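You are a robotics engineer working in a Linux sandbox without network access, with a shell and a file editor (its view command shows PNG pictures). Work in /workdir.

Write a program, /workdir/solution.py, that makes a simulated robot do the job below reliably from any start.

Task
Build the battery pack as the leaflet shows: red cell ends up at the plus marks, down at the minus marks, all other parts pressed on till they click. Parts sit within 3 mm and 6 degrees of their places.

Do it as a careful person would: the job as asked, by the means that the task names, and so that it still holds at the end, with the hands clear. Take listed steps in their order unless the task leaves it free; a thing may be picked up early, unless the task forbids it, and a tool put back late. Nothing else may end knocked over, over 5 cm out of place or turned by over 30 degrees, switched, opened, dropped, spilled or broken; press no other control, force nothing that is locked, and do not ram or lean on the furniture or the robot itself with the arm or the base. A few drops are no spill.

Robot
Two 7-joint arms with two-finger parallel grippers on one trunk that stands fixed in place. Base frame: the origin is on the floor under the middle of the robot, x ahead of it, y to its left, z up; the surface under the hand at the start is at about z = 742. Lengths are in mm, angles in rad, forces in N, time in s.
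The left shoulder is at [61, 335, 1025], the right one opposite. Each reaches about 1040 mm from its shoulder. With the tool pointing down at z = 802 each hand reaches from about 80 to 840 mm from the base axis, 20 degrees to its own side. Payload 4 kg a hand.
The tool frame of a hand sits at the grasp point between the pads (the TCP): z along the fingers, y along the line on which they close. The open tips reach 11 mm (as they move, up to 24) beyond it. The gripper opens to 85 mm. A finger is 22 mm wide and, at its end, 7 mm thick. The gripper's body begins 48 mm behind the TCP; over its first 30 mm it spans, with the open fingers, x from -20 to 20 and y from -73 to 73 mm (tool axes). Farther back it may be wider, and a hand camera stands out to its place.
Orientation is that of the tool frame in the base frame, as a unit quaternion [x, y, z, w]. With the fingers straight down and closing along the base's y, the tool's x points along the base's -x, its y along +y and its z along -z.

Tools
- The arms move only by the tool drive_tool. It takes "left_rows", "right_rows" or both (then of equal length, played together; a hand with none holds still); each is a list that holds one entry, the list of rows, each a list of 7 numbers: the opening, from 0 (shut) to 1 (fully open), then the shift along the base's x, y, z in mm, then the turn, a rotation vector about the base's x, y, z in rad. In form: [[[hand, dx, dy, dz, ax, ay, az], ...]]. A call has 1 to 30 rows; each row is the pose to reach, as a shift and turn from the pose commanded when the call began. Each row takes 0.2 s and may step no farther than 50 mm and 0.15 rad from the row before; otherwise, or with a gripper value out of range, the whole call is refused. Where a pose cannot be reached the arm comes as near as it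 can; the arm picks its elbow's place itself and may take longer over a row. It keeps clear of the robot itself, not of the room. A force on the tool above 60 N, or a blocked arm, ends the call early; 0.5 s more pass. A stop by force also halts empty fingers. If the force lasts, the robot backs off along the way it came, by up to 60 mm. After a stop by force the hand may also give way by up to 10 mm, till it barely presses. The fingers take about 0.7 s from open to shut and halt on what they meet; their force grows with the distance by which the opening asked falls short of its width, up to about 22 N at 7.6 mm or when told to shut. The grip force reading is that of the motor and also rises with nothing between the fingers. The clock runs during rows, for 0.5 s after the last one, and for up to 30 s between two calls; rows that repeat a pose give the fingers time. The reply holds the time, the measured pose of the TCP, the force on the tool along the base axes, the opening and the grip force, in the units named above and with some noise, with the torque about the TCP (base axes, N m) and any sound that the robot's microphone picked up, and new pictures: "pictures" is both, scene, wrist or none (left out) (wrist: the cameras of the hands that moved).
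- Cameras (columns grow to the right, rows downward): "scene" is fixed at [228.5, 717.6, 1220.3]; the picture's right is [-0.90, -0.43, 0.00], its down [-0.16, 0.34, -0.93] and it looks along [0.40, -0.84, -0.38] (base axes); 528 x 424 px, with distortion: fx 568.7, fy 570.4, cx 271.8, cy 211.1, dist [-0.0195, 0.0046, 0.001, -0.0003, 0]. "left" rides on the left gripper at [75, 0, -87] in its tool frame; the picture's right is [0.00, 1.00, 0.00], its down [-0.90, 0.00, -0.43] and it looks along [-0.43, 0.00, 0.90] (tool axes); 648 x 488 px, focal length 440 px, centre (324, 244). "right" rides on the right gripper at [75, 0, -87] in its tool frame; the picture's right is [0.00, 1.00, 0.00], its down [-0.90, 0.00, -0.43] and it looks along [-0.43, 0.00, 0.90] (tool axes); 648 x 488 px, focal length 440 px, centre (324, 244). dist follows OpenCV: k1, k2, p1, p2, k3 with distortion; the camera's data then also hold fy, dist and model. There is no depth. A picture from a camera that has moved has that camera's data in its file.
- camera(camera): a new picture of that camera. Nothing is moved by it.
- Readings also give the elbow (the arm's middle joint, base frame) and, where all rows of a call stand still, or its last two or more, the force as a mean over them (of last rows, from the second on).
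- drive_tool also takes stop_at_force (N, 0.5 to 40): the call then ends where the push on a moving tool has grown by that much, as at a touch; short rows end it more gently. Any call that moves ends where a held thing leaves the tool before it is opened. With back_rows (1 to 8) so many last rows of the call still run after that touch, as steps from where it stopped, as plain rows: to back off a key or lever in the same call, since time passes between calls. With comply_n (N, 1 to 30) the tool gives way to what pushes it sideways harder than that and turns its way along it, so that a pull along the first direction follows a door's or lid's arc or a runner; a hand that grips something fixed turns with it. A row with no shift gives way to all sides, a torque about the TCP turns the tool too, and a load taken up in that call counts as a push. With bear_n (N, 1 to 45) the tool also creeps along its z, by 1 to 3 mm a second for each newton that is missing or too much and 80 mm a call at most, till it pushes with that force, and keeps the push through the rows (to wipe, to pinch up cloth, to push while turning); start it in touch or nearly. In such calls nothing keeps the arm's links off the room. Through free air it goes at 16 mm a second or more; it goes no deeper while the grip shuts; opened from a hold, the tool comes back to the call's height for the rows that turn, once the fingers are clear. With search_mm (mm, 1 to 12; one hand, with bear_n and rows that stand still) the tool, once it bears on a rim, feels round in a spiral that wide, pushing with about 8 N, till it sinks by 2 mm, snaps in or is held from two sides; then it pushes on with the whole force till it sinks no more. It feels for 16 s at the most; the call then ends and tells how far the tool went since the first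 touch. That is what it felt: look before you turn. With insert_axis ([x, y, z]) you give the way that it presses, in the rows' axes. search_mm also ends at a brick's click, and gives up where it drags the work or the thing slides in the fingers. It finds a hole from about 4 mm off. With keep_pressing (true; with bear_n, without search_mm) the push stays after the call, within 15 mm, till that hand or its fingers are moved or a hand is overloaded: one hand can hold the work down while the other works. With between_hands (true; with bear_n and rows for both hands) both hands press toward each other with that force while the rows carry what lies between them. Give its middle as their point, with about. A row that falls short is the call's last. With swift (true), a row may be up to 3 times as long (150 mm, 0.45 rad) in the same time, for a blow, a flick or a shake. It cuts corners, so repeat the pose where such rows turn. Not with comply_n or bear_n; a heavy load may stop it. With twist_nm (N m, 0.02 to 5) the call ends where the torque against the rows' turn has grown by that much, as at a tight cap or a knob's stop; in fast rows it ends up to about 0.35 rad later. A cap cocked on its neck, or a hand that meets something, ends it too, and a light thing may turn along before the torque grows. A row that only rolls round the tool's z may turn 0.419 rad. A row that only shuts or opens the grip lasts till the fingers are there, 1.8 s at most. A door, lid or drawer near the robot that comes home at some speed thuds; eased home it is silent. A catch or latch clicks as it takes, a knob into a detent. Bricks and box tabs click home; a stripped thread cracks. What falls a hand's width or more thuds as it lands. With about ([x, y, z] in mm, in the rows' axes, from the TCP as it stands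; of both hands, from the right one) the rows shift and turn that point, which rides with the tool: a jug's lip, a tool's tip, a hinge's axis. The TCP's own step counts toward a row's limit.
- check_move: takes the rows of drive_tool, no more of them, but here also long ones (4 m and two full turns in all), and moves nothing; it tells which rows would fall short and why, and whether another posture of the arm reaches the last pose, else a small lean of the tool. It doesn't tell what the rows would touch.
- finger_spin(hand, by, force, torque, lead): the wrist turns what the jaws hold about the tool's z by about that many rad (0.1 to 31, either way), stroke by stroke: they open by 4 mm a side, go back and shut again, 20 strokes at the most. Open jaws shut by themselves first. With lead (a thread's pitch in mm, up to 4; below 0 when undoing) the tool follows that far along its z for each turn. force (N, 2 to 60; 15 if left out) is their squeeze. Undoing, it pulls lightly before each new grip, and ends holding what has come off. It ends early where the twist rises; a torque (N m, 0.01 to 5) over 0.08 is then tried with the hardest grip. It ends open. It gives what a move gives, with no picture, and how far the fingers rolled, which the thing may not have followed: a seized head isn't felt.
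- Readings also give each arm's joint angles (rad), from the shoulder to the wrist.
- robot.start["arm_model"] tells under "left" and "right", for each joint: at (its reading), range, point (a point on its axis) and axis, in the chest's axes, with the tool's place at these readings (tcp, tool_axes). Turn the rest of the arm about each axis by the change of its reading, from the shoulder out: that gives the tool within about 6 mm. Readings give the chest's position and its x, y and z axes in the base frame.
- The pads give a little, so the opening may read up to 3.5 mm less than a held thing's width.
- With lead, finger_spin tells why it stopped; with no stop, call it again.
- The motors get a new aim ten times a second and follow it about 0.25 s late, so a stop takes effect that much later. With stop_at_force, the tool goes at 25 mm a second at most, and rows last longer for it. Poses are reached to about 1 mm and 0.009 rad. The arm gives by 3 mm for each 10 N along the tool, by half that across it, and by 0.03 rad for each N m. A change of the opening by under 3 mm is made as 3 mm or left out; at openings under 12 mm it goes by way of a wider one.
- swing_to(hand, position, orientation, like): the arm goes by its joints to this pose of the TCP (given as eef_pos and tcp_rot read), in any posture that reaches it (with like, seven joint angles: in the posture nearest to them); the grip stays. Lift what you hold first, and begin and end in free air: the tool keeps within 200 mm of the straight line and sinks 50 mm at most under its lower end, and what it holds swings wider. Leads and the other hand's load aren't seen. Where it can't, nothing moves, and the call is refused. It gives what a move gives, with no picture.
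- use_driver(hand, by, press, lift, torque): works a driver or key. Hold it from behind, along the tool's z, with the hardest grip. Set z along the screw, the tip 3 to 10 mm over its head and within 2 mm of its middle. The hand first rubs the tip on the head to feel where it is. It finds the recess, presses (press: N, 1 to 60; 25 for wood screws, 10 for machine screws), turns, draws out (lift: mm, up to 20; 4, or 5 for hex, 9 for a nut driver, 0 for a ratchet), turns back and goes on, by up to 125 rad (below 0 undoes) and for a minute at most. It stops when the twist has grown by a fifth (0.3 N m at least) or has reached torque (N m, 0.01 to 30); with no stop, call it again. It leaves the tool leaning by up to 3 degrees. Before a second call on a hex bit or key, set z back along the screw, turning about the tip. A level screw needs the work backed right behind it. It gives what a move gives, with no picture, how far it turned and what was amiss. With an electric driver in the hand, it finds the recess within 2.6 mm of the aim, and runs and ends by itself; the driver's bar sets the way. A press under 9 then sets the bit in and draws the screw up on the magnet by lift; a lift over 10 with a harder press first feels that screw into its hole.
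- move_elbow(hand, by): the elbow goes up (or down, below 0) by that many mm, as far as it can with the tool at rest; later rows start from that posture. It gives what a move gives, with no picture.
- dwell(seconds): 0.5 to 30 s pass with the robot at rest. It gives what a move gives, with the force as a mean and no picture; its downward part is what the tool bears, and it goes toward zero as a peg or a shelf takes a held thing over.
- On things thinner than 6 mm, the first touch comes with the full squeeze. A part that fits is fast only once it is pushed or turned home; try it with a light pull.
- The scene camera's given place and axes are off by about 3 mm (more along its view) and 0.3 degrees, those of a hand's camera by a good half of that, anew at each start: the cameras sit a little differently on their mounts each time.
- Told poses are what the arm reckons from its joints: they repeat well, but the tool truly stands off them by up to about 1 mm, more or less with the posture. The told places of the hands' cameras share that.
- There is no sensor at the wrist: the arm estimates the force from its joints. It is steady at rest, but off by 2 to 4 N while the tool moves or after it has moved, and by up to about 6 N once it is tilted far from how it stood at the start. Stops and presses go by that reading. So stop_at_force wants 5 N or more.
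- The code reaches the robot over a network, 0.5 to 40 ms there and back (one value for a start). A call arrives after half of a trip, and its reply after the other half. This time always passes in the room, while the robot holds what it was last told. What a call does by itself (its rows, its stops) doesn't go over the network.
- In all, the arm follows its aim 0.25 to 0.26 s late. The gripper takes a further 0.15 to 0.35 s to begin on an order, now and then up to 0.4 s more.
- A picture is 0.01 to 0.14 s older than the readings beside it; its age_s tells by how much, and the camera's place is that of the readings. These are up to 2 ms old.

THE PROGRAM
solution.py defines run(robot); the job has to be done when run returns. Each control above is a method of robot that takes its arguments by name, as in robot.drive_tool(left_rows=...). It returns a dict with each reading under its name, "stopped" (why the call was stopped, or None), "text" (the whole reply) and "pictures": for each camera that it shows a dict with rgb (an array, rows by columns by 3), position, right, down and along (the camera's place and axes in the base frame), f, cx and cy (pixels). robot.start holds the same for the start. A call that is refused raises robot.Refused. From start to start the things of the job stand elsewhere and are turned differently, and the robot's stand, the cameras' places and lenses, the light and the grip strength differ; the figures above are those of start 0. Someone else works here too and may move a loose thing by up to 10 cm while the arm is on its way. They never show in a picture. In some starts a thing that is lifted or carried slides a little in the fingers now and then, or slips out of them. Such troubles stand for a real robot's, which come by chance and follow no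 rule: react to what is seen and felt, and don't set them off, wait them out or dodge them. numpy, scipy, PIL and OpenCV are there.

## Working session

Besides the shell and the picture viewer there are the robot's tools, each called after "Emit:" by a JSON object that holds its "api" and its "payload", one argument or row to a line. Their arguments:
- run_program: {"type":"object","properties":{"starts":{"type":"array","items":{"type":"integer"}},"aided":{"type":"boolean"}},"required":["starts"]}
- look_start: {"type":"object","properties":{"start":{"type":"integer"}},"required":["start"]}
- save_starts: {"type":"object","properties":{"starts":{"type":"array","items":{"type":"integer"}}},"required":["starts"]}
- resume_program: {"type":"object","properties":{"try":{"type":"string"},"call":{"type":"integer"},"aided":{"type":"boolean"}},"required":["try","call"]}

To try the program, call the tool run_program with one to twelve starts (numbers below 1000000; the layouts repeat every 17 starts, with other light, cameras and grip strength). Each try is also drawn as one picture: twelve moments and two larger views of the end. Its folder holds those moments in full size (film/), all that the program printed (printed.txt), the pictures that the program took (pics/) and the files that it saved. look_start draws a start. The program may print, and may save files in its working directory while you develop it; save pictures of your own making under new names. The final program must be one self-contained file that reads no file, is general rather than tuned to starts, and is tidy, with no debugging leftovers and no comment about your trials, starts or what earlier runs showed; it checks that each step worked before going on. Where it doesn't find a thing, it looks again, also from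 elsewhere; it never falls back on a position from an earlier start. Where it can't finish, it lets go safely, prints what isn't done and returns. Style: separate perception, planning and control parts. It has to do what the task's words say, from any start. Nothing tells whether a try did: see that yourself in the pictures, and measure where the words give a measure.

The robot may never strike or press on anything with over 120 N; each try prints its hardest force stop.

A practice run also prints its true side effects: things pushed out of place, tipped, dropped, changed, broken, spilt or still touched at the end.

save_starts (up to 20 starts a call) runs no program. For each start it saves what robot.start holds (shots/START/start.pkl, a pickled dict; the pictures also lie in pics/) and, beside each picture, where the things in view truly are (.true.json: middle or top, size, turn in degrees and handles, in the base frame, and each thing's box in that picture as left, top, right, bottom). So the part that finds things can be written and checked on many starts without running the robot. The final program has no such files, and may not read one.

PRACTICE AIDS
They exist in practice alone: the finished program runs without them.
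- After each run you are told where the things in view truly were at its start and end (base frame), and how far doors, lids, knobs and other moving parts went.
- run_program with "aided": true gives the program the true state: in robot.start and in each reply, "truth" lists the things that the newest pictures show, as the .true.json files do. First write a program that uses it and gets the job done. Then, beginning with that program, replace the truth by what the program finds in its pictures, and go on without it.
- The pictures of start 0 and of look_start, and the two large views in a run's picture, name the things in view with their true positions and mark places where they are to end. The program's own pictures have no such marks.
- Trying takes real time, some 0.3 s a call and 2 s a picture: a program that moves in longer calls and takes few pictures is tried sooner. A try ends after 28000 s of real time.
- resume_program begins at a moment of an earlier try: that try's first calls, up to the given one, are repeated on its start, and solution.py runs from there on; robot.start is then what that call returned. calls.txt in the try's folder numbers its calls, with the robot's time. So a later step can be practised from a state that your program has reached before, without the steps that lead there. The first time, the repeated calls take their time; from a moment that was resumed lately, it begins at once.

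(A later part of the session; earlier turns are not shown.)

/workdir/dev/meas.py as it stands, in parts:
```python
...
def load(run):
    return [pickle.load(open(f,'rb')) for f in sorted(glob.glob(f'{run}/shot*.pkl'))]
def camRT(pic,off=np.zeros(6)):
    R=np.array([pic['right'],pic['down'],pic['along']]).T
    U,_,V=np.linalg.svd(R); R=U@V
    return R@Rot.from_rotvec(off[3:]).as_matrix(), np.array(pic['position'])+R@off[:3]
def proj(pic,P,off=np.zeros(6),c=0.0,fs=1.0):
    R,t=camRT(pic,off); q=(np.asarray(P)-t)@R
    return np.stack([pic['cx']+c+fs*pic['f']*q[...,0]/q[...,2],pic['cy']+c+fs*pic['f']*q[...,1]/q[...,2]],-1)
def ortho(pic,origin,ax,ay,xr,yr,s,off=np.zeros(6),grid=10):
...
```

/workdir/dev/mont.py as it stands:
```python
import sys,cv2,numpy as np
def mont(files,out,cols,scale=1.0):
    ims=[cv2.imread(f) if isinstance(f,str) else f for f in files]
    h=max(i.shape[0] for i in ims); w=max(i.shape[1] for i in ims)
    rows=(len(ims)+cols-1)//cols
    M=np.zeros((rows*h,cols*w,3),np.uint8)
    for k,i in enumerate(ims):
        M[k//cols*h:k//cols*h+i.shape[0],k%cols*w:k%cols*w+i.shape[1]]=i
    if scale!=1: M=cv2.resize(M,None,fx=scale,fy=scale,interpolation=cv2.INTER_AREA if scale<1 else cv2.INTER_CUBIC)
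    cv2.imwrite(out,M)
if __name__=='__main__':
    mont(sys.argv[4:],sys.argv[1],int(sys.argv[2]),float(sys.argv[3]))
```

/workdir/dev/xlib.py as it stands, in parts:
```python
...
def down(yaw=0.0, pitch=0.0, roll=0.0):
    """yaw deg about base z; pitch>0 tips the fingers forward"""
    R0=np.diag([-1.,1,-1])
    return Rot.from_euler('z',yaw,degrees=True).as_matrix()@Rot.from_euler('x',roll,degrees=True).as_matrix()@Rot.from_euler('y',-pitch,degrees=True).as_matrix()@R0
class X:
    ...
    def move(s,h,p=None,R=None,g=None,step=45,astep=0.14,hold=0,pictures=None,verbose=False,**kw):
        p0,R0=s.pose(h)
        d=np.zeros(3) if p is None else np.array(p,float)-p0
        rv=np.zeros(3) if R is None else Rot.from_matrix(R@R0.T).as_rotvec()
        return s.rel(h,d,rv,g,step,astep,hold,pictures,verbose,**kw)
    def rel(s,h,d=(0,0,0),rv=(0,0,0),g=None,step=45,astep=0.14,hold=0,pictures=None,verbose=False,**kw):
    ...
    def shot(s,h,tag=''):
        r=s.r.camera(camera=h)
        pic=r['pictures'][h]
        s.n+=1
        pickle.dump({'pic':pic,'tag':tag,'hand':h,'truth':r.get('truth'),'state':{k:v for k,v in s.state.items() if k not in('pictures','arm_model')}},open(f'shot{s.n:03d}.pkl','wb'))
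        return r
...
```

View /workdir/dev/m1.png

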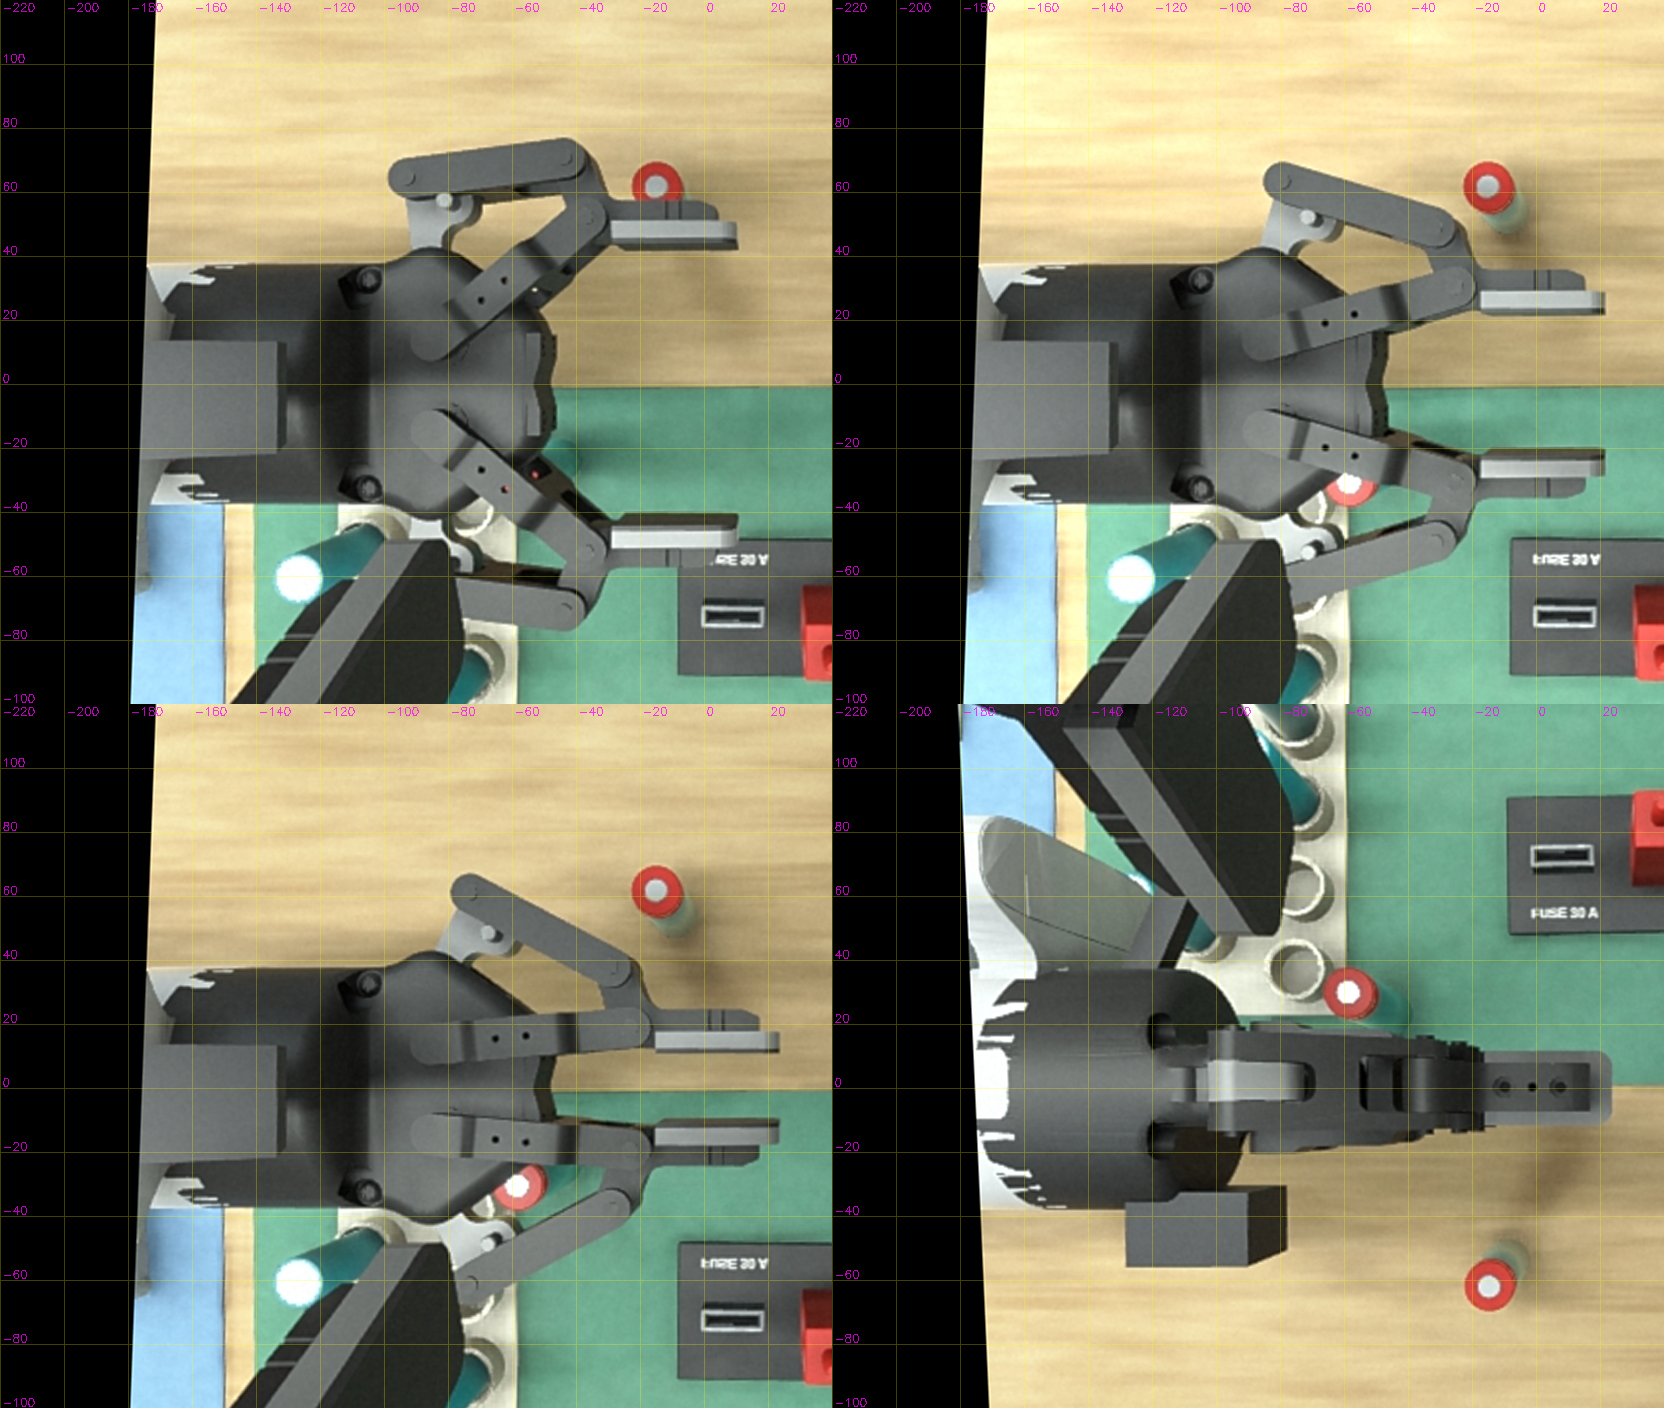

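```bash
cd /workdir
cat > solution.py <<'E'
import sys; sys.path.insert(0,'/workdir/dev')
from xlib import *
def run(robot):
    x=X(robot)
    x.move('right',[380,-300,1050],down(-60))
    for p,yaw in (([540,-20,900],20),([560,-40,900],90),([520,20,880],170)):
        x.move('left',p,down(yaw),hold=1); x.shot('left','cal')
    x.move('left',[450,200,1000],down(90))
    x.move('left',[450,100,1000],down(90,-90))
    x.rel('left',rv=[0,3.1416,0])
    x.move('left',[450,0,1000])
    for name,p,yaw,w in (('link',[490,-195,776.5],-83,23),('cap',[688,-322,776.5],-60,24),('module',[408,-89,773.5],-101,30),('fuse',[617,-342,766.5],-70,30),('holder',[687.5,-40,770],-89,31)):
        p=np.array(p)
        x.move('right',[p[0],p[1]-(60 if name=='module' else 0),880],down(yaw),g=(w+20)/85)
        x.move('right',p+[0,0,60],down(yaw),hold=1); x.shot('right',name+' hover')
        x.move('right',p,down(yaw),step=20)
        r=x.rel('right',g=0,hold=4); print(name,r['right_width'],r['right_grasp_force'],r['right_contact_force'])
        r=x.rel('right',[0,0,120]); print(r['right_width'],r['right_contact_force']);x.shot('right',name+' held')
        if name=='holder':
            x.move('right',[480,-200,900],down(-89)); x.move('right',[480,-120,1040],down(-179),hold=1); x.shot('left',name)
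            x.move('right',[380,-120,1040],down(-179),hold=1); x.shot('left',name)
            return
        x.move('right',[450,-200,900],down(-90))
        x.move('right',[450,-85,1030],down(-90),hold=1); x.shot('left',name)
        x.move('right',[450,-85,1030],down(-180),hold=1); x.shot('left',name)
        x.move('right',[450,-85,1075],down(-135),hold=1); x.shot('left',name); x.shot('right',name+' held')
        x.move('right',[450,-200,900],down(-90))
        x.move('right',p+[0,0,100],down(yaw)); x.move('right',p+[0,0,0.5],down(yaw),step=20); x.rel('right',g=(w+20)/85,hold=3); x.rel('right',[0,0,110])
E
```

```text
(no output)
```

Emit:
{"api": "run_program", "payload": {
  "starts": [0],
  "aided": true
}}

```text
start 0: the program ran to its end; ended at 135 s after 103 calls; force stops 0; side effects: pack holder is still touched; picture: runs/007_start0/film.png
truly, at the start (base frame, mm): battery pack base middle [569.0, -111.0, 783.0], turned -89.0 degrees; teal battery cell middle [371.0, 68.0, 775.0], turned 99.0 degrees; teal battery cell middle [494.0, 126.0, 777.0], turned 106.0 degrees; teal battery cell middle [593.0, 167.0, 781.0], turned -90.0 degrees; teal battery cell middle [633.0, 167.0, 781.0], turned -90.0 degrees; teal battery cell middle [533.0, 215.0, 781.0], turned -90.0 degrees; teal battery cell middle [573.0, 215.0, 781.0], turned -90.0 degrees; teal battery cell middle [716.0, 278.0, 777.0], turned -76.0 degrees; upper cell holder middle [688.0, 10.0, 751.0], turned -89.0 degrees; blue cell link middle [718.0, -418.0, 753.0], turned 19.0 degrees; blue cell link middle [382.0, -297.0, 751.0], turned 46.0 degrees; blue cell link middle [490.0, -195.0, 753.0], turned 97.0 degrees; red terminal cap middle [688.0, -322.0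, 756.0], turned 62.0 degrees; green protection module middle [408.0, -89.0, 750.0], turned 169.0 degrees; orange blade fuse middle [617.0, -342.0, 747.0], turned -160.0 degrees; cell rack middle [573.0, 191.0, 752.0], turned 0.0 degrees
truly, at the end (base frame, mm): battery pack base middle [569.0, -111.0, 783.0], turned -89.0 degrees; teal battery cell middle [371.0, 68.0, 775.0], turned 99.0 degrees; teal battery cell middle [494.0, 126.0, 777.0], turned 106.0 degrees; teal battery cell middle [593.0, 167.0, 781.0], turned -90.0 degrees; teal battery cell middle [633.0, 167.0, 781.0], turned -90.0 degrees; teal battery cell middle [533.0, 215.0, 781.0], turned -90.0 degrees; teal battery cell middle [573.0, 215.0, 781.0], turned -90.0 degrees; teal battery cell middle [716.0, 278.0, 777.0], turned -76.0 degrees; upper cell holder middle [431.0, -120.0, 1020.0], turned -179.0 degrees; blue cell link middle [382.0, -297.0, 751.0], turned 46.0 degrees; blue cell link middle [490.0, -194.0, 753.0], turned 97.0 degrees; green protection module middle [408.0, -89.0, 750.0], turned 169.0 degrees; cell rack middle [573.0, 191.0, 752.0], turned 0.0 degrees; leaflet middle [844.0, -18.0, 875.0], turned -85.0 degrees; white spacer bar middle [533.0, 336.0, 754.0], turned -93.0 degrees
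link 22.8 21.9 [0.1, -0.2, 0.2]
22.8 [0.3, 0.9, -2.2]
cap 24.1 22.0 [-0.2, 1.1, -0.5]
24.1 [0.5, -0.4, -0.4]
module 30.0 21.8 [0.9, 1.0, -0.1]
30.0 [1.7, 0.5, -1.5]
fuse 28.9 22.0 [0.4, 0.8, -0.9]
28.9 [1.7, 0.7, -0.3]
holder 31.2 21.3 [0.9, 0.0, -0.4]
31.2 [1.3, 0.8, -2.8]
```

```bash
cd /workdir; cat > dev/o3.py <<'E'
import sys; sys.path.insert(0,'dev')
from meas import *
from mont import mont
S=load('runs/007_start0')
print([(i,s['tag'],s['hand']) for i,s in enumerate(S)])
ims=[]
for s in S:
    if s['hand']=='left' and s['tag']!='cal':
        st=s['state']; O=np.array(st['right_eef_pos'])
        if s['tag']=='holder': ims.append(s['pic']['rgb'][40:360,100:580,::-1]); continue
        ims.append(ortho(s['pic'],O,[-1,0,0],[0,0,1],(-40,40),(-50,3.3),6,grid=10))
mont(ims,'dev/m1.png',3)
E
python3 dev/o3.py
```

```text
[(0, 'cal', 'left'), (1, 'cal', 'left'), (2, 'cal', 'left'), (3, 'link hover', 'right'), (4, 'link held', 'right'), (5, 'link', 'left'), (6, 'link', 'left'), (7, 'link', 'left'), (8, 'link held', 'right'), (9, 'cap hover', 'right'), (10, 'cap held', 'right'), (11, 'cap', 'left'), (12, 'cap', 'left'), (13, 'cap', 'left'), (14, 'cap held', 'right'), (15, 'module hover', 'right'), (16, 'module held', 'right'), (17, 'module', 'left'), (18, 'module', 'left'), (19, 'module', 'left'), (20, 'module held', 'right'), (21, 'fuse hover', 'right'), (22, 'fuse held', 'right'), (23, 'fuse', 'left'), (24, 'fuse', 'left'), (25, 'fuse', 'left'), (26, 'fuse held', 'right'), (27, 'holder hover', 'right'), (28, 'holder held', 'right'), (29, 'holder', 'left'), (30, 'holder', 'left')]
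```

View /workdir/dev/m1.png

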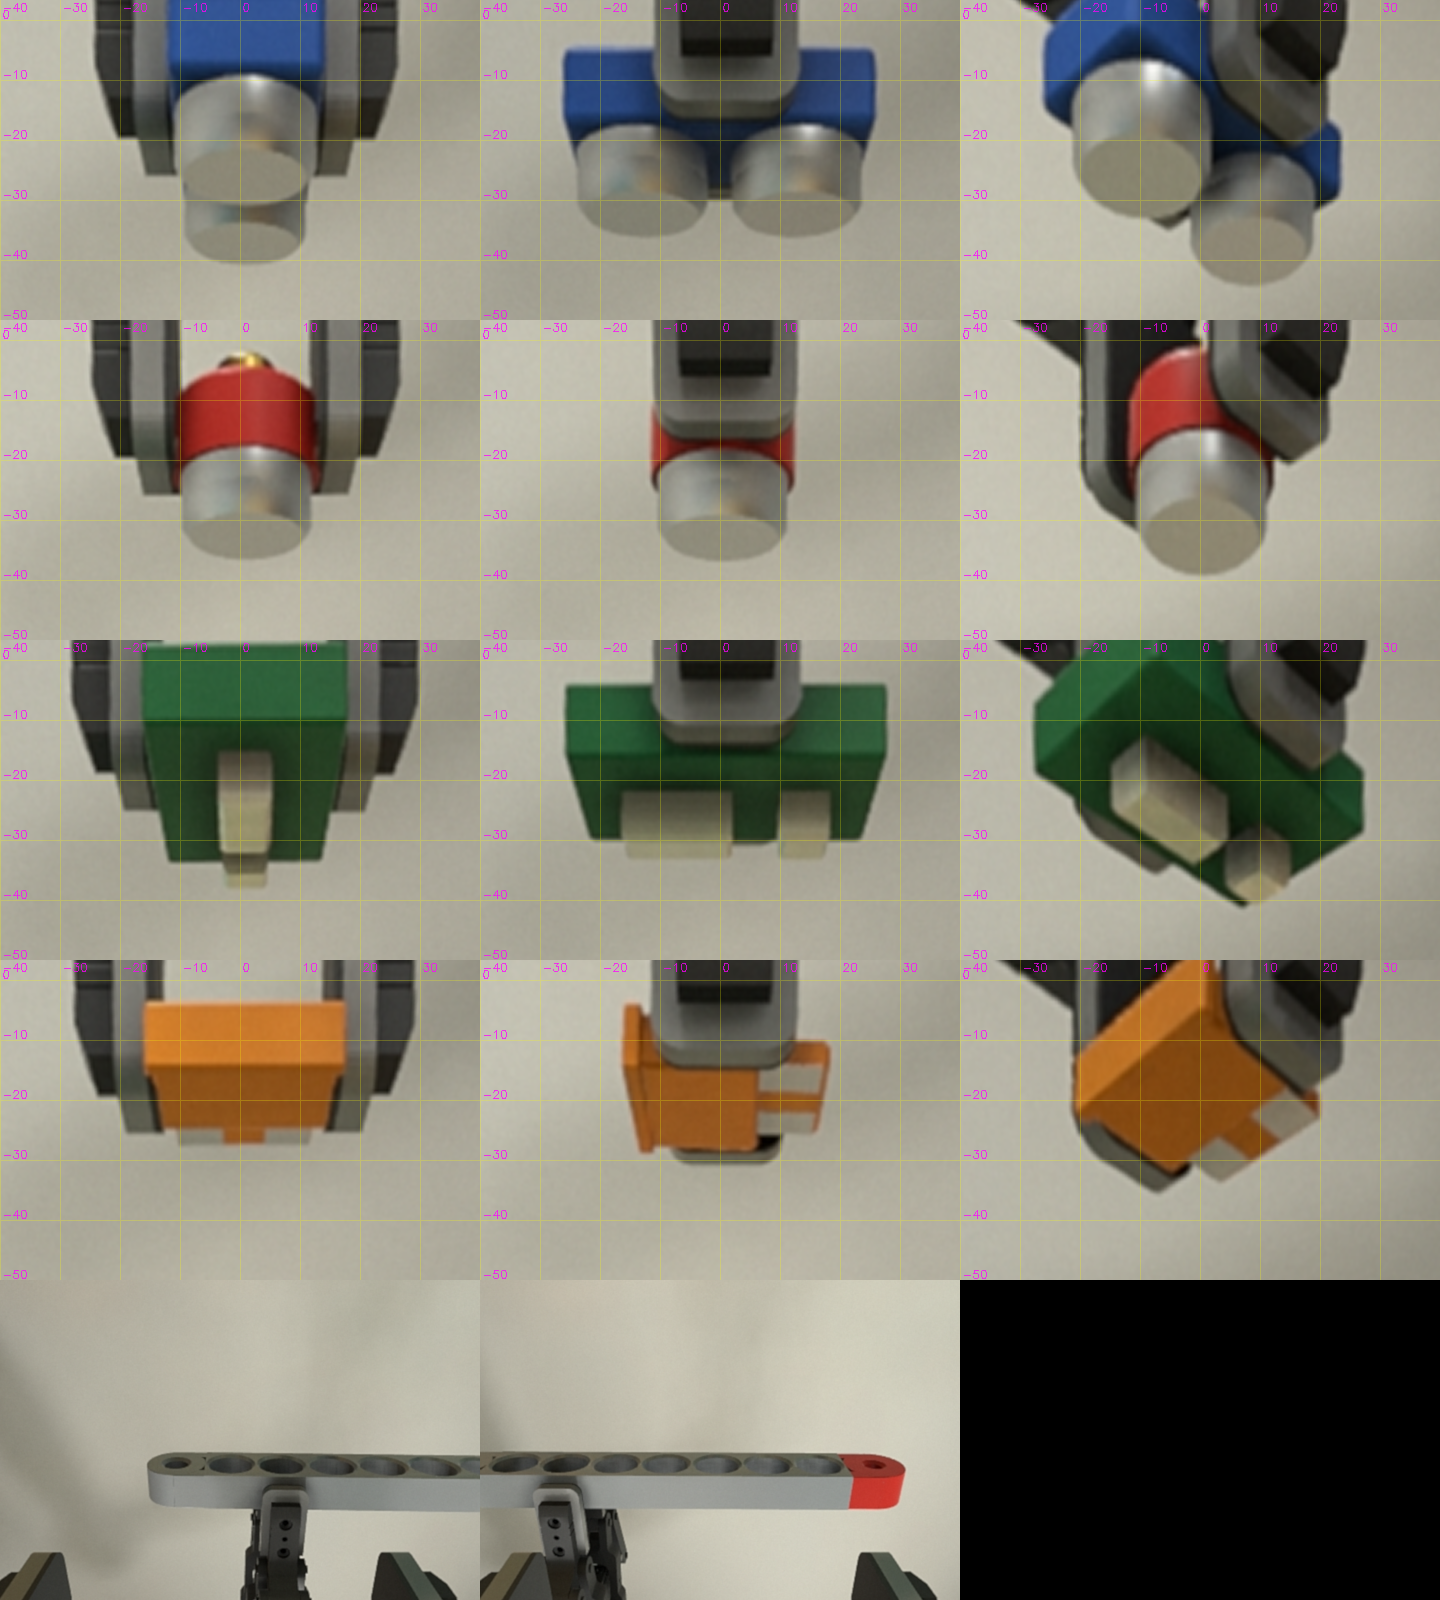

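```bash
cd /workdir
python3 - <<'E'
import sys; sys.path.insert(0,'dev')
from meas import *
from mont import mont
S=load('runs/007_start0')
mont([S[i]['pic']['rgb'][130:,100:548,::-1] for i in (4,10,16,22,28,15)],'dev/m1.png',3)
mont([f'shots/{s}/pics/000_{c}.png' for s in range(2,17) for c in (('left','right')[s%2],)]+['shots/8/pics/000_right.png'],'dev/m2.png',4,0.6)
E
```

```text
(no output)
```

View /workdir/dev/m1.png

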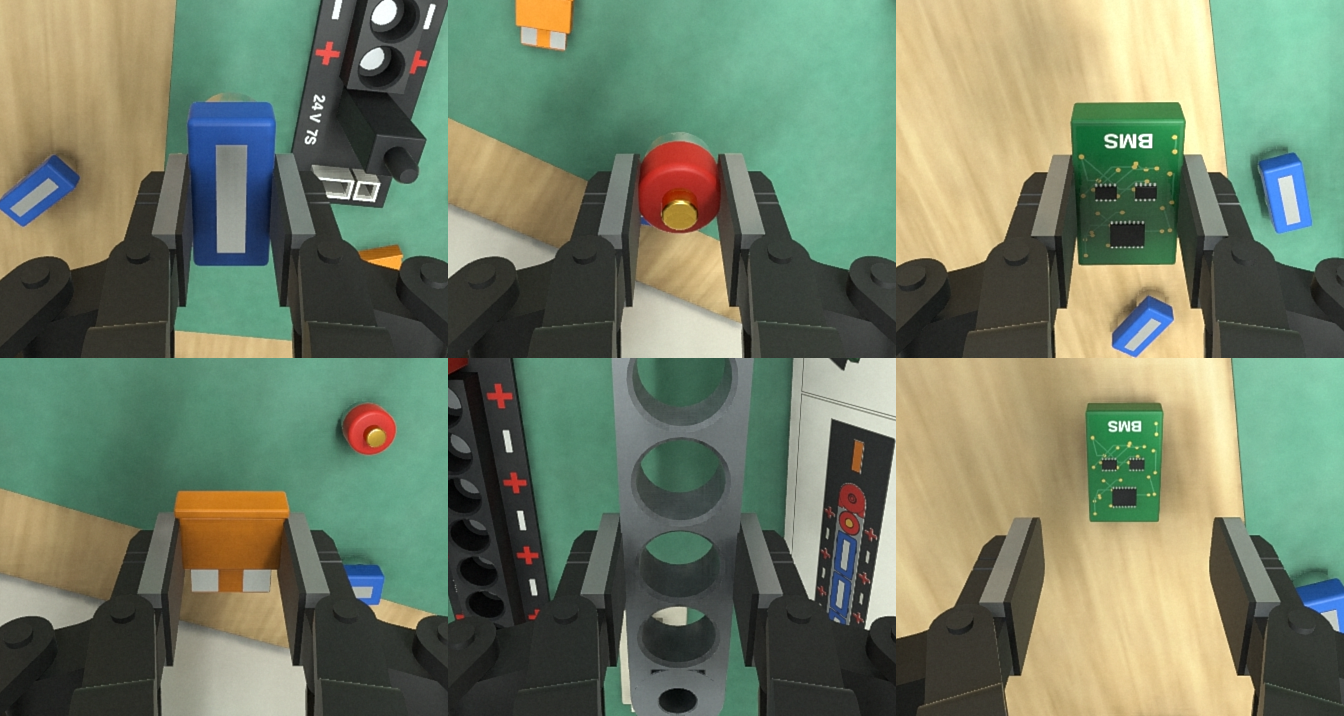

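View /workdir/dev/m2.png

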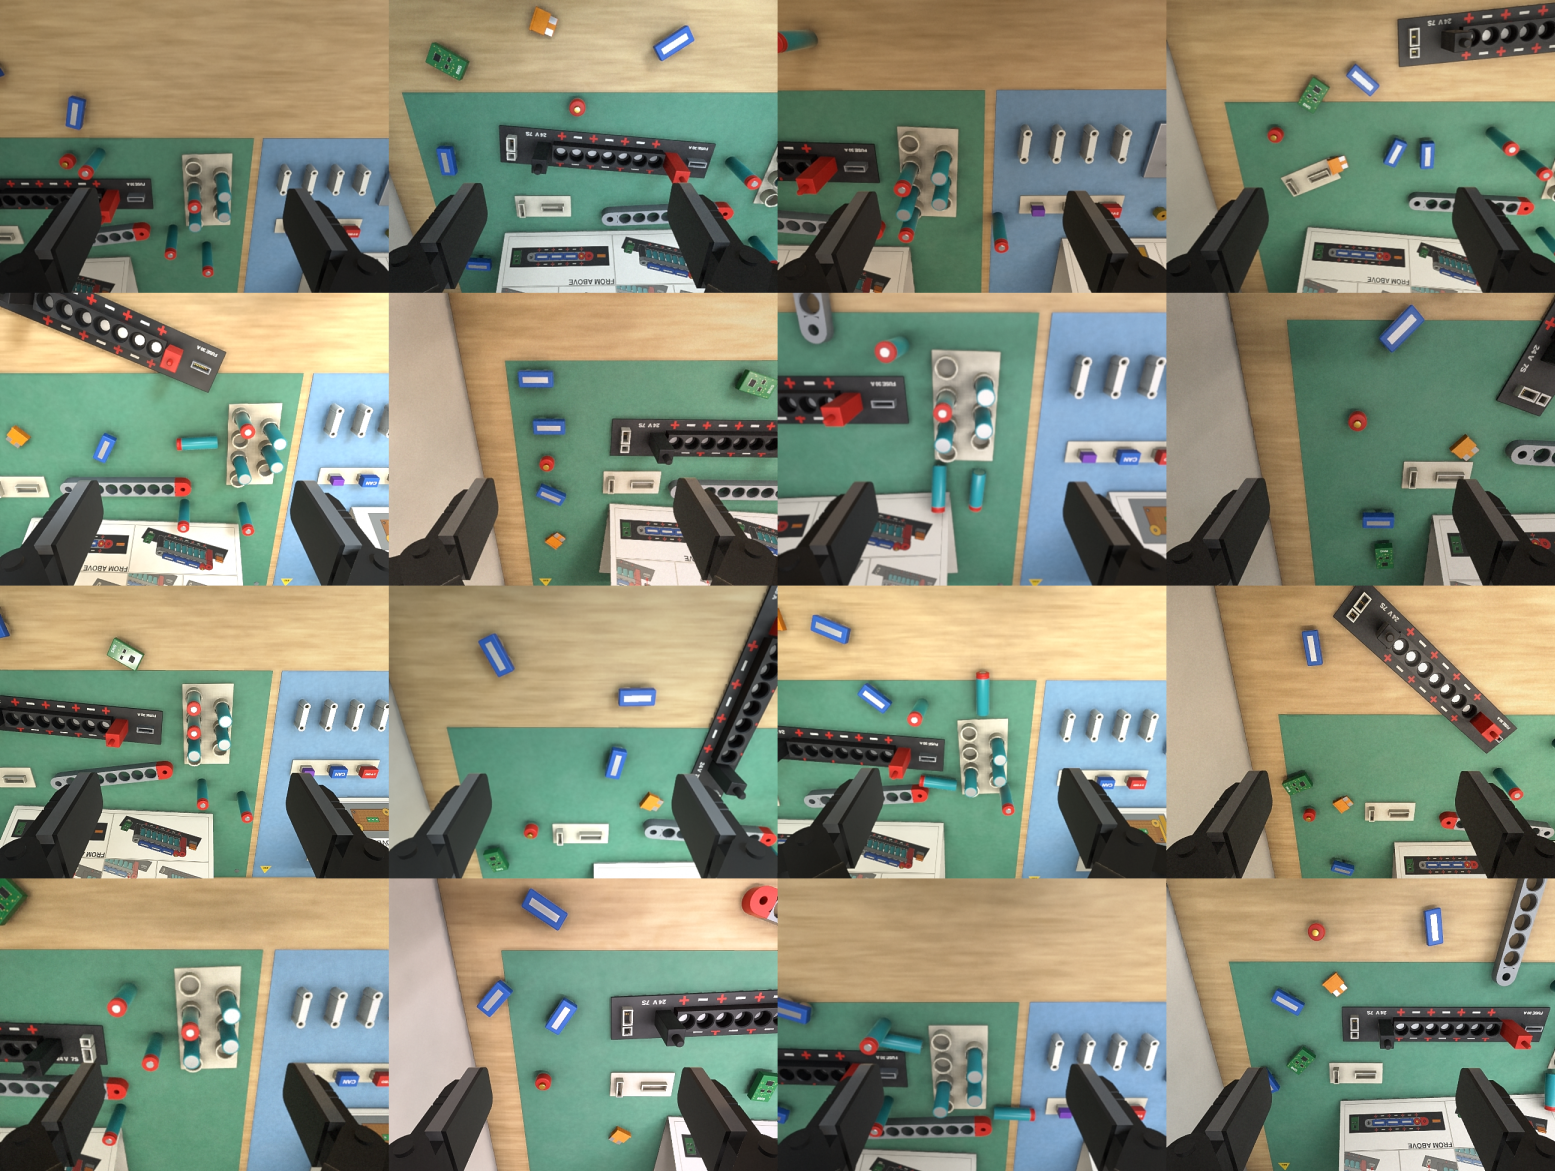

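```bash
cd /workdir; mkdir -p src; cat > src/a_head.py <<'E'
"""Builds the seven-cell battery pack of the leaflet with a two-armed robot.

The file has five parts: geometry, the shapes of the things, perception (finding those
shapes in the hand cameras' pictures), planning (grasps, postures, paths) and control.
Lengths are in mm, angles in rad, and a pose is a 4 x 4 matrix.
"""
import math
from dataclasses import dataclass, field

import cv2
import numpy as np
from scipy.spatial.transform import Rotation

HANDS = ("left", "right")
UP = np.array([0.0, 0.0, 1.0])
TABLE_Z = 741.0     # between the bare top and the 2 mm mat on it


# ======================================================================================
# Geometry
# ======================================================================================

def pose(position=(0, 0, 0), rotation=np.eye(3)):
    result = np.eye(4)
    result[:3, :3] = rotation
    result[:3, 3] = position
    return result


def turn(axis, degrees):
    """The pose that turns about the axis "x", "y" or "z"."""
    return pose(rotation=Rotation.from_euler(axis, degrees, degrees=True).as_matrix())


def shift(x=0.0, y=0.0, z=0.0):
    return pose((x, y, z))


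def inverse(frame):
    return pose(-frame[:3, :3].T @ frame[:3, 3], frame[:3, :3].T)


def carry(frame, points):
    """Points given in a frame (or in a stack of frames), in the frame's parent."""
    return points @ np.swapaxes(frame[..., :3, :3], -1, -2) + frame[..., None, :3, 3]


def unit(vectors):
    return vectors / np.maximum(np.linalg.norm(vectors, axis=-1, keepdims=True), 1e-9)


def rotation_between(start, end):
    return Rotation.from_matrix(end[:3, :3] @ start[:3, :3].T).as_rotvec()


def nudged(frame, twists, pivot, axes=np.eye(3)):
    """The frame shifted and turned about its point `pivot` by twists given in `axes`."""
    twists = np.asarray(twists, float)
    spin = Rotation.from_rotvec(twists[..., 3:] @ axes.T).as_matrix()
    result = np.zeros(twists.shape[:-1] + (4, 4))
    result[..., :3, :3] = spin @ frame[:3, :3]
    result[..., :3, 3] = (frame[:3, :3] @ pivot + frame[:3, 3] + twists[..., :3] @ axes.T
                          - result[..., :3, :3] @ pivot)
    result[..., 3, 3] = 1.0
    return result


class Solid:
    """A convex prism of one paint. A print is a thin one that has no bulk."""

    def __init__(self, outline, low, high, paint, is_print=False):
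        outline = np.asarray(outline, float)
        count = len(outline)
        here = np.arange(count)
        after = (here + 1) % count
        sides = outline[after] - outline
        self.paint, self.is_print = paint, is_print
        self.corners = np.vstack([np.c_[outline, np.full(count, z)] for z in (low, high)])
        self.normals = np.vstack([unit(np.c_[sides[:, 1], -sides[:, 0], np.zeros(count)]),
                                  -UP, UP])
        self.edges = np.vstack([np.c_[here, after, here, np.full(count, count)],
                                np.c_[here + count, after + count, here, np.full(count, count + 1)],
                                np.c_[after, after + count, here, after]])

    def placed(self, frame):
        other = object.__new__(Solid)
        other.__dict__.update(self.__dict__, corners=carry(frame, self.corners),
                              normals=self.normals @ frame[:3, :3].T)
        return other

    def surface(self, spacing):
        """Evenly spread points on the faces, with their normals and areas."""
        count = len(self.corners) // 2
        points, normals, areas = [], [], []
        faces = [[i, (i + 1) % count, (i + 1) % count + count, i + count] for i in range(count)]
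        faces += [list(range(count)), list(range(count, 2 * count))]
        for face, normal in zip(faces, self.normals):
            ring = self.corners[face]
            along = unit(ring[1] - ring[0])
            axes = np.array([along, np.cross(normal, along)])
            flat = (ring - ring[0]) @ axes.T
            size = np.ptp(flat, axis=0)
            steps = np.maximum(np.round(size / spacing), 1).astype(int)
            grid = (np.mgrid[:steps[0], :steps[1]].reshape(2, -1).T + 0.5) * size / steps
            grid += flat.min(axis=0)
            contour = flat.astype(np.float32)
            grid = grid[[cv2.pointPolygonTest(contour, tuple(p), False) >= 0 for p in grid]]
            points.append(ring[0] + grid @ axes)
            normals.append(np.tile(normal, (len(grid), 1)))
            areas.append(np.full(len(grid), cv2.contourArea(contour) / max(len(grid), 1)))
        return np.vstack(points), np.vstack(normals), np.concatenate(areas)


def block(x0, x1, y0, y1, z0, z1, paint, is_print=False):
    return Solid([(x0, y0), (x1, y0), (x1, y1), (x0, y1)], z0, z1, paint, is_print)


def drum(radius, z0, z1, paint, x=0.0, y=0.0, is_print=False):
    angles = np.arange(20) * math.pi / 10
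    outline = 1.008 * radius * np.c_[np.cos(angles), np.sin(angles)] + (x, y)
    return Solid(outline, z0, z1, paint, is_print)


class Shape:
    """A rigid thing made of solids."""

    def __init__(self, solids, spacing=4.0):
        self.solids, self.spacing = solids, spacing
        self.paints = np.array([s.paint for s in solids])
        self.bulky = np.array([not s.is_print for s in solids])
        self.normals = np.vstack([s.normals for s in solids])
        self.offsets = np.concatenate([(s.corners @ s.normals.T).max(axis=0) for s in solids])
        self.first_face = np.cumsum([0] + [len(s.normals) for s in solids[:-1]])
        first_corner = np.cumsum([0] + [len(s.corners) for s in solids[:-1]])
        self.corners = np.vstack([s.corners for s in solids])
        self.edges = np.vstack([
            np.c_[s.edges + (c, c, f, f), np.full(len(s.edges), index)]
            for index, (s, c, f) in enumerate(zip(solids, first_corner, self.first_face))])
        self.middles = np.array([s.corners.mean(axis=0) for s in solids])
        self.centre = (self.corners.min(axis=0) + self.corners.max(axis=0)) / 2
        self.radius = np.linalg.norm(self.corners - self.centre, axis=1).max()
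        self._skin = None

    def gaps(self, points):
        """How far points lie outside each solid (below zero: inside)."""
        return np.maximum.reduceat(points @ self.normals.T - self.offsets, self.first_face, axis=-1)

    def cast(self, eye, rays):
        """For unit rays from one point: the distance to the first solid met, and its index."""
        depth, index = np.full(len(rays), np.inf), np.full(len(rays), -1)
        near = np.linalg.norm(np.cross(rays, self.centre - eye), axis=1) < self.radius
        if near.any():
            slope = (rays[near] @ self.normals.T).astype(np.float32)
            slope[slope == 0] = 1e-9
            reach = (self.offsets - self.normals @ eye).astype(np.float32) / slope
            enter = np.maximum.reduceat(np.where(slope < 0, reach, -np.inf), self.first_face, axis=1)
            leave = np.minimum.reduceat(np.where(slope > 0, reach, np.inf), self.first_face, axis=1)
            enter[(enter > leave) | (enter < 0)] = np.inf
            depth[near] = enter.min(axis=1)
            index[near] = np.where(np.isfinite(depth[near]), enter.argmin(axis=1), -1)
        return depth, index

    @property
    def skin(self):
        """Points on the outer surface: places, normals, areas and paints."""
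        if self._skin is None:
            pieces = [(*s.surface(min(self.spacing, 4.0) if s.is_print else self.spacing), s.paint)
                      for s in self.solids]
            points, normals, areas = (np.concatenate([p[k] for p in pieces]) for k in range(3))
            paints = np.concatenate([np.full(len(p[0]), p[3]) for p in pieces])
            bare = (self.gaps(points + 0.03 * normals).min(axis=1) > 0) & (areas > 1.0)
            self._skin = points[bare], normals[bare], areas[bare], paints[bare]
        return self._skin
E
cat > src/b_shapes.py <<'E'


# ======================================================================================
# The shapes of the things
# ======================================================================================

DARK, LIGHT, GREY, RED, ORANGE, TEAL, BLUE, BOARD, GOLD, MAT, WOOD, SKY, ANY = range(13)

SOCKET_X = 26.0 * np.arange(-3, 4)      # along the base, from its red post to its black one
FILM = 0.1                              # thickness given to a print


def patch(x0, x1, y0, y1, z, paint):
    return block(x0, x1, y0, y1, z, z + FILM, paint, is_print=True)


def spot(radius, z, paint, x=0.0, y=0.0):
    return drum(radius, z, z + FILM, paint, x, y, is_print=True)


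def base_solids():
    solids = [block(-177.5, 180, -34, 34, 0, 4, DARK), block(-93.5, 93.5, -15.5, 15.5, 4, 20, DARK),
              block(-117, -95, -12, 12, 4, 66, RED), drum(3.7, 66, 83, RED, -106),
              block(95, 117, -12, 12, 4, 66, DARK), drum(5.2, 66, 83, DARK, 106),
              block(-166, -137, -5, 5, 4, 14, GREY), patch(-164, -139, -3, 3, 14, ANY),
              block(150, 164, -20, 4, 4, 14, LIGHT), patch(152, 162, -18, 2, 14, ANY),
              block(150, 164, 6, 20, 4, 14, LIGHT), patch(152, 162, 8, 18, 14, ANY)]
    for index, x in enumerate(SOCKET_X):
        solids.append(spot(11.0, 20, ANY, x))
        for y in (-25, 25):
            if index % 2:
                solids.append(patch(x - 6.5, x + 6.5, y - 1.75, y + 1.75, 4, LIGHT))
            else:
                solids += [patch(x - 6.5, x + 6.5, y - 1.75, y + 1.75, 4, RED),
                           patch(x - 1.75, x + 1.75, y + 1.75, y + 6.5, 4, RED),
                           patch(x - 1.75, x + 1.75, y - 6.5, y - 1.75, 4, RED)]
    return solids


def holder_solids():
    arc = np.linspace(-math.pi / 2, math.pi / 2, 11)
    end = np.vstack([[(93.5, -15.5)], np.c_[105.5 + 15.5 * np.cos(arc), 15.5 * np.sin(arc)], [(93.5, 15.5)]])
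    solids = [Solid(-end, 0, 18, RED), Solid(end, 0, 18, GREY), block(-93.5, 93.5, -15.5, 15.5, 0, 18, GREY)]
    for z in (-FILM, 18):
        solids += [spot(11.5, z, ANY, x) for x in SOCKET_X]
        solids += [spot(4.7, z, ANY, -106), spot(6.2, z, ANY, 106)]
    return solids


RACK_HOLES = [(x, -24.0) for x in (-60, -20, 20, 60)] + [(x, 24.0) for x in (-40, 0, 40)]

BASE = Shape(base_solids(), spacing=9.0)
HOLDER = Shape(holder_solids(), spacing=6.0)
CELL = Shape([drum(10.5, -35, 27, TEAL), drum(10.5, 27, 35, RED),
              spot(5.0, 35, LIGHT), spot(9.0, -35 - FILM, LIGHT)], spacing=5.0)
LINK = Shape([block(-25, 25, -11.4, 11.4, 10, 23, BLUE), patch(-19, 19, -4.5, 4.5, 23, LIGHT),
              drum(10.7, 0, 10, ANY, -13), drum(10.7, 0, 10, ANY, 13)], spacing=3.5)
CAP = Shape([drum(12, 10, 23, RED), drum(5, 23, 29, GOLD), drum(10.7, 0, 10, ANY)], spacing=3.0)
MODULE = Shape([block(-15, 15, -25, 25, 10, 20, BOARD), block(-4, 4, -17, 1, 0, 10, LIGHT),
                block(-4, 4, 9, 17, 0, 10, LIGHT), patch(-7, 7, -22, -17, 20, LIGHT),
                patch(-5, 5, 7, 17, 20, DARK)], spacing=3.0)
FUSE = Shape([block(-14.5, 14.5, -4, 4, 10, 29, ORANGE), block(-15.5, 15.5, -5, 5, 29, 32, ORANGE),
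              block(-3.5, 3.5, -1.5, 1.5, 0, 10, ORANGE), block(-12, -3.5, -1.5, 1.5, 0, 10, LIGHT),
              block(3.5, 12, -1.5, 1.5, 0, 10, LIGHT)], spacing=3.0)
RACK = Shape([block(-80, 80, -44, 44, 0, 4, LIGHT)]
             + [drum(14, 4, 20, LIGHT, x, y) for x, y in RACK_HOLES], spacing=9.0)
STAND = Shape([block(-20, 20, -47, 47, 0, 3, LIGHT), block(-7, 7, -3, 35, 3, 13, LIGHT),
               block(-15, 15, -42, -32, 3, 16, LIGHT)], spacing=6.0)
E
cat > dev/ov.py <<'E'
import sys; sys.path.insert(0,'/workdir/dev')
from meas import *
from mont import mont
import json,os
def build(files):
    g={}
    exec(compile(''.join(open('/workdir/src/'+f).read() for f in files),'built','exec'),g)
    return g
def wire(pic,items,box,s,off=np.zeros(6)):
    x0,y0,x1,y1=box
    im=cv2.resize(np.ascontiguousarray(pic['rgb'][y0:y1,x0:x1,::-1]),None,fx=s,fy=s,interpolation=cv2.INTER_CUBIC)
    R,eye=camRT(pic,off)
    for sh,T in items:
        e=(eye-T[:3,3])@T[:3,:3]
        front=sh.normals@e>sh.offsets
        for a,b,f1,f2,k in sh.edges:
            if not(front[f1] or front[f2]): continue
            if front[f1] and front[f2] and sh.normals[f1]@sh.normals[f2]>0.8: continue
            n=max(2,int(np.linalg.norm(sh.corners[a]-sh.corners[b])/0.8))
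            P=np.linspace(sh.corners[a],sh.corners[b],n)
            d=np.linalg.norm(P-e,axis=1); dep,_=sh.cast(e,(P-e)/d[:,None]); P=P[dep>d-0.5]
            for u,v in (proj(pic,P@T[:3,:3].T+T[:3,3],off)+0.5-[x0,y0])*s-0.5:
                if 0<=u<im.shape[1]-1 and 0<=v<im.shape[0]-1: im[int(round(v)),int(round(u))]=(255,0,255); im[int(round(v)),int(round(u))+1 if u+2<im.shape[1] else 0]=(0,255,255)
    return im
def around(pic,P,off,w,h):
    u,v=proj(pic,P,off); x0=int(np.clip(u-w/2,0,648-w)); y0=int(np.clip(v-h/2,0,488-h)); return x0,y0,x0+w,y0+h
E
cat > dev/o4.py <<'E'
from ov import *
globals().update(build(['a_head.py','b_shapes.py']))
S=load('runs/004_start0'); q=np.load('dev/ba0.npy'); off=q[7:13]
B=shift(q[0],q[1],742.1)@turn('z',np.degrees(q[3]))@shift(2)
ims=[]
for i,x in ((0,157),(3,157),(12,150),(2,-150),(5,-150),(13,-140),(10,100),(11,-100),(4,-78)):
    p=S[i]['pic']; ims.append(wire(p,[(BASE,B)],around(p,carry(B,np.array([[x,0,20 if abs(x)<120 else 10]]))[0],off,160,130),4,off))
mont(ims,'dev/m1.png',3)
for s in load('runs/003_start0')+load('runs/007_start0'):
    for t in s['truth']:
        if t['name'] in('leaflet','fuse stand'): print(t)
E
python3 dev/o4.py | sort -u
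```

```text
{'name': 'fuse stand', 'centre': [673.0, -227.0, 750.0], 'size': [48.0, 103.0, 16.0], 'yaw': 0.0, 'tilt': 0, 'foot_top_z': [742.0, 758.0]}
{'name': 'leaflet', 'centre': [844.0, -18.0, 875.0], 'size': [420.0, 193.0, 265.0], 'yaw': -85.0, 'tilt': 0, 'foot_top_z': [742.0, 1007.0]}
```

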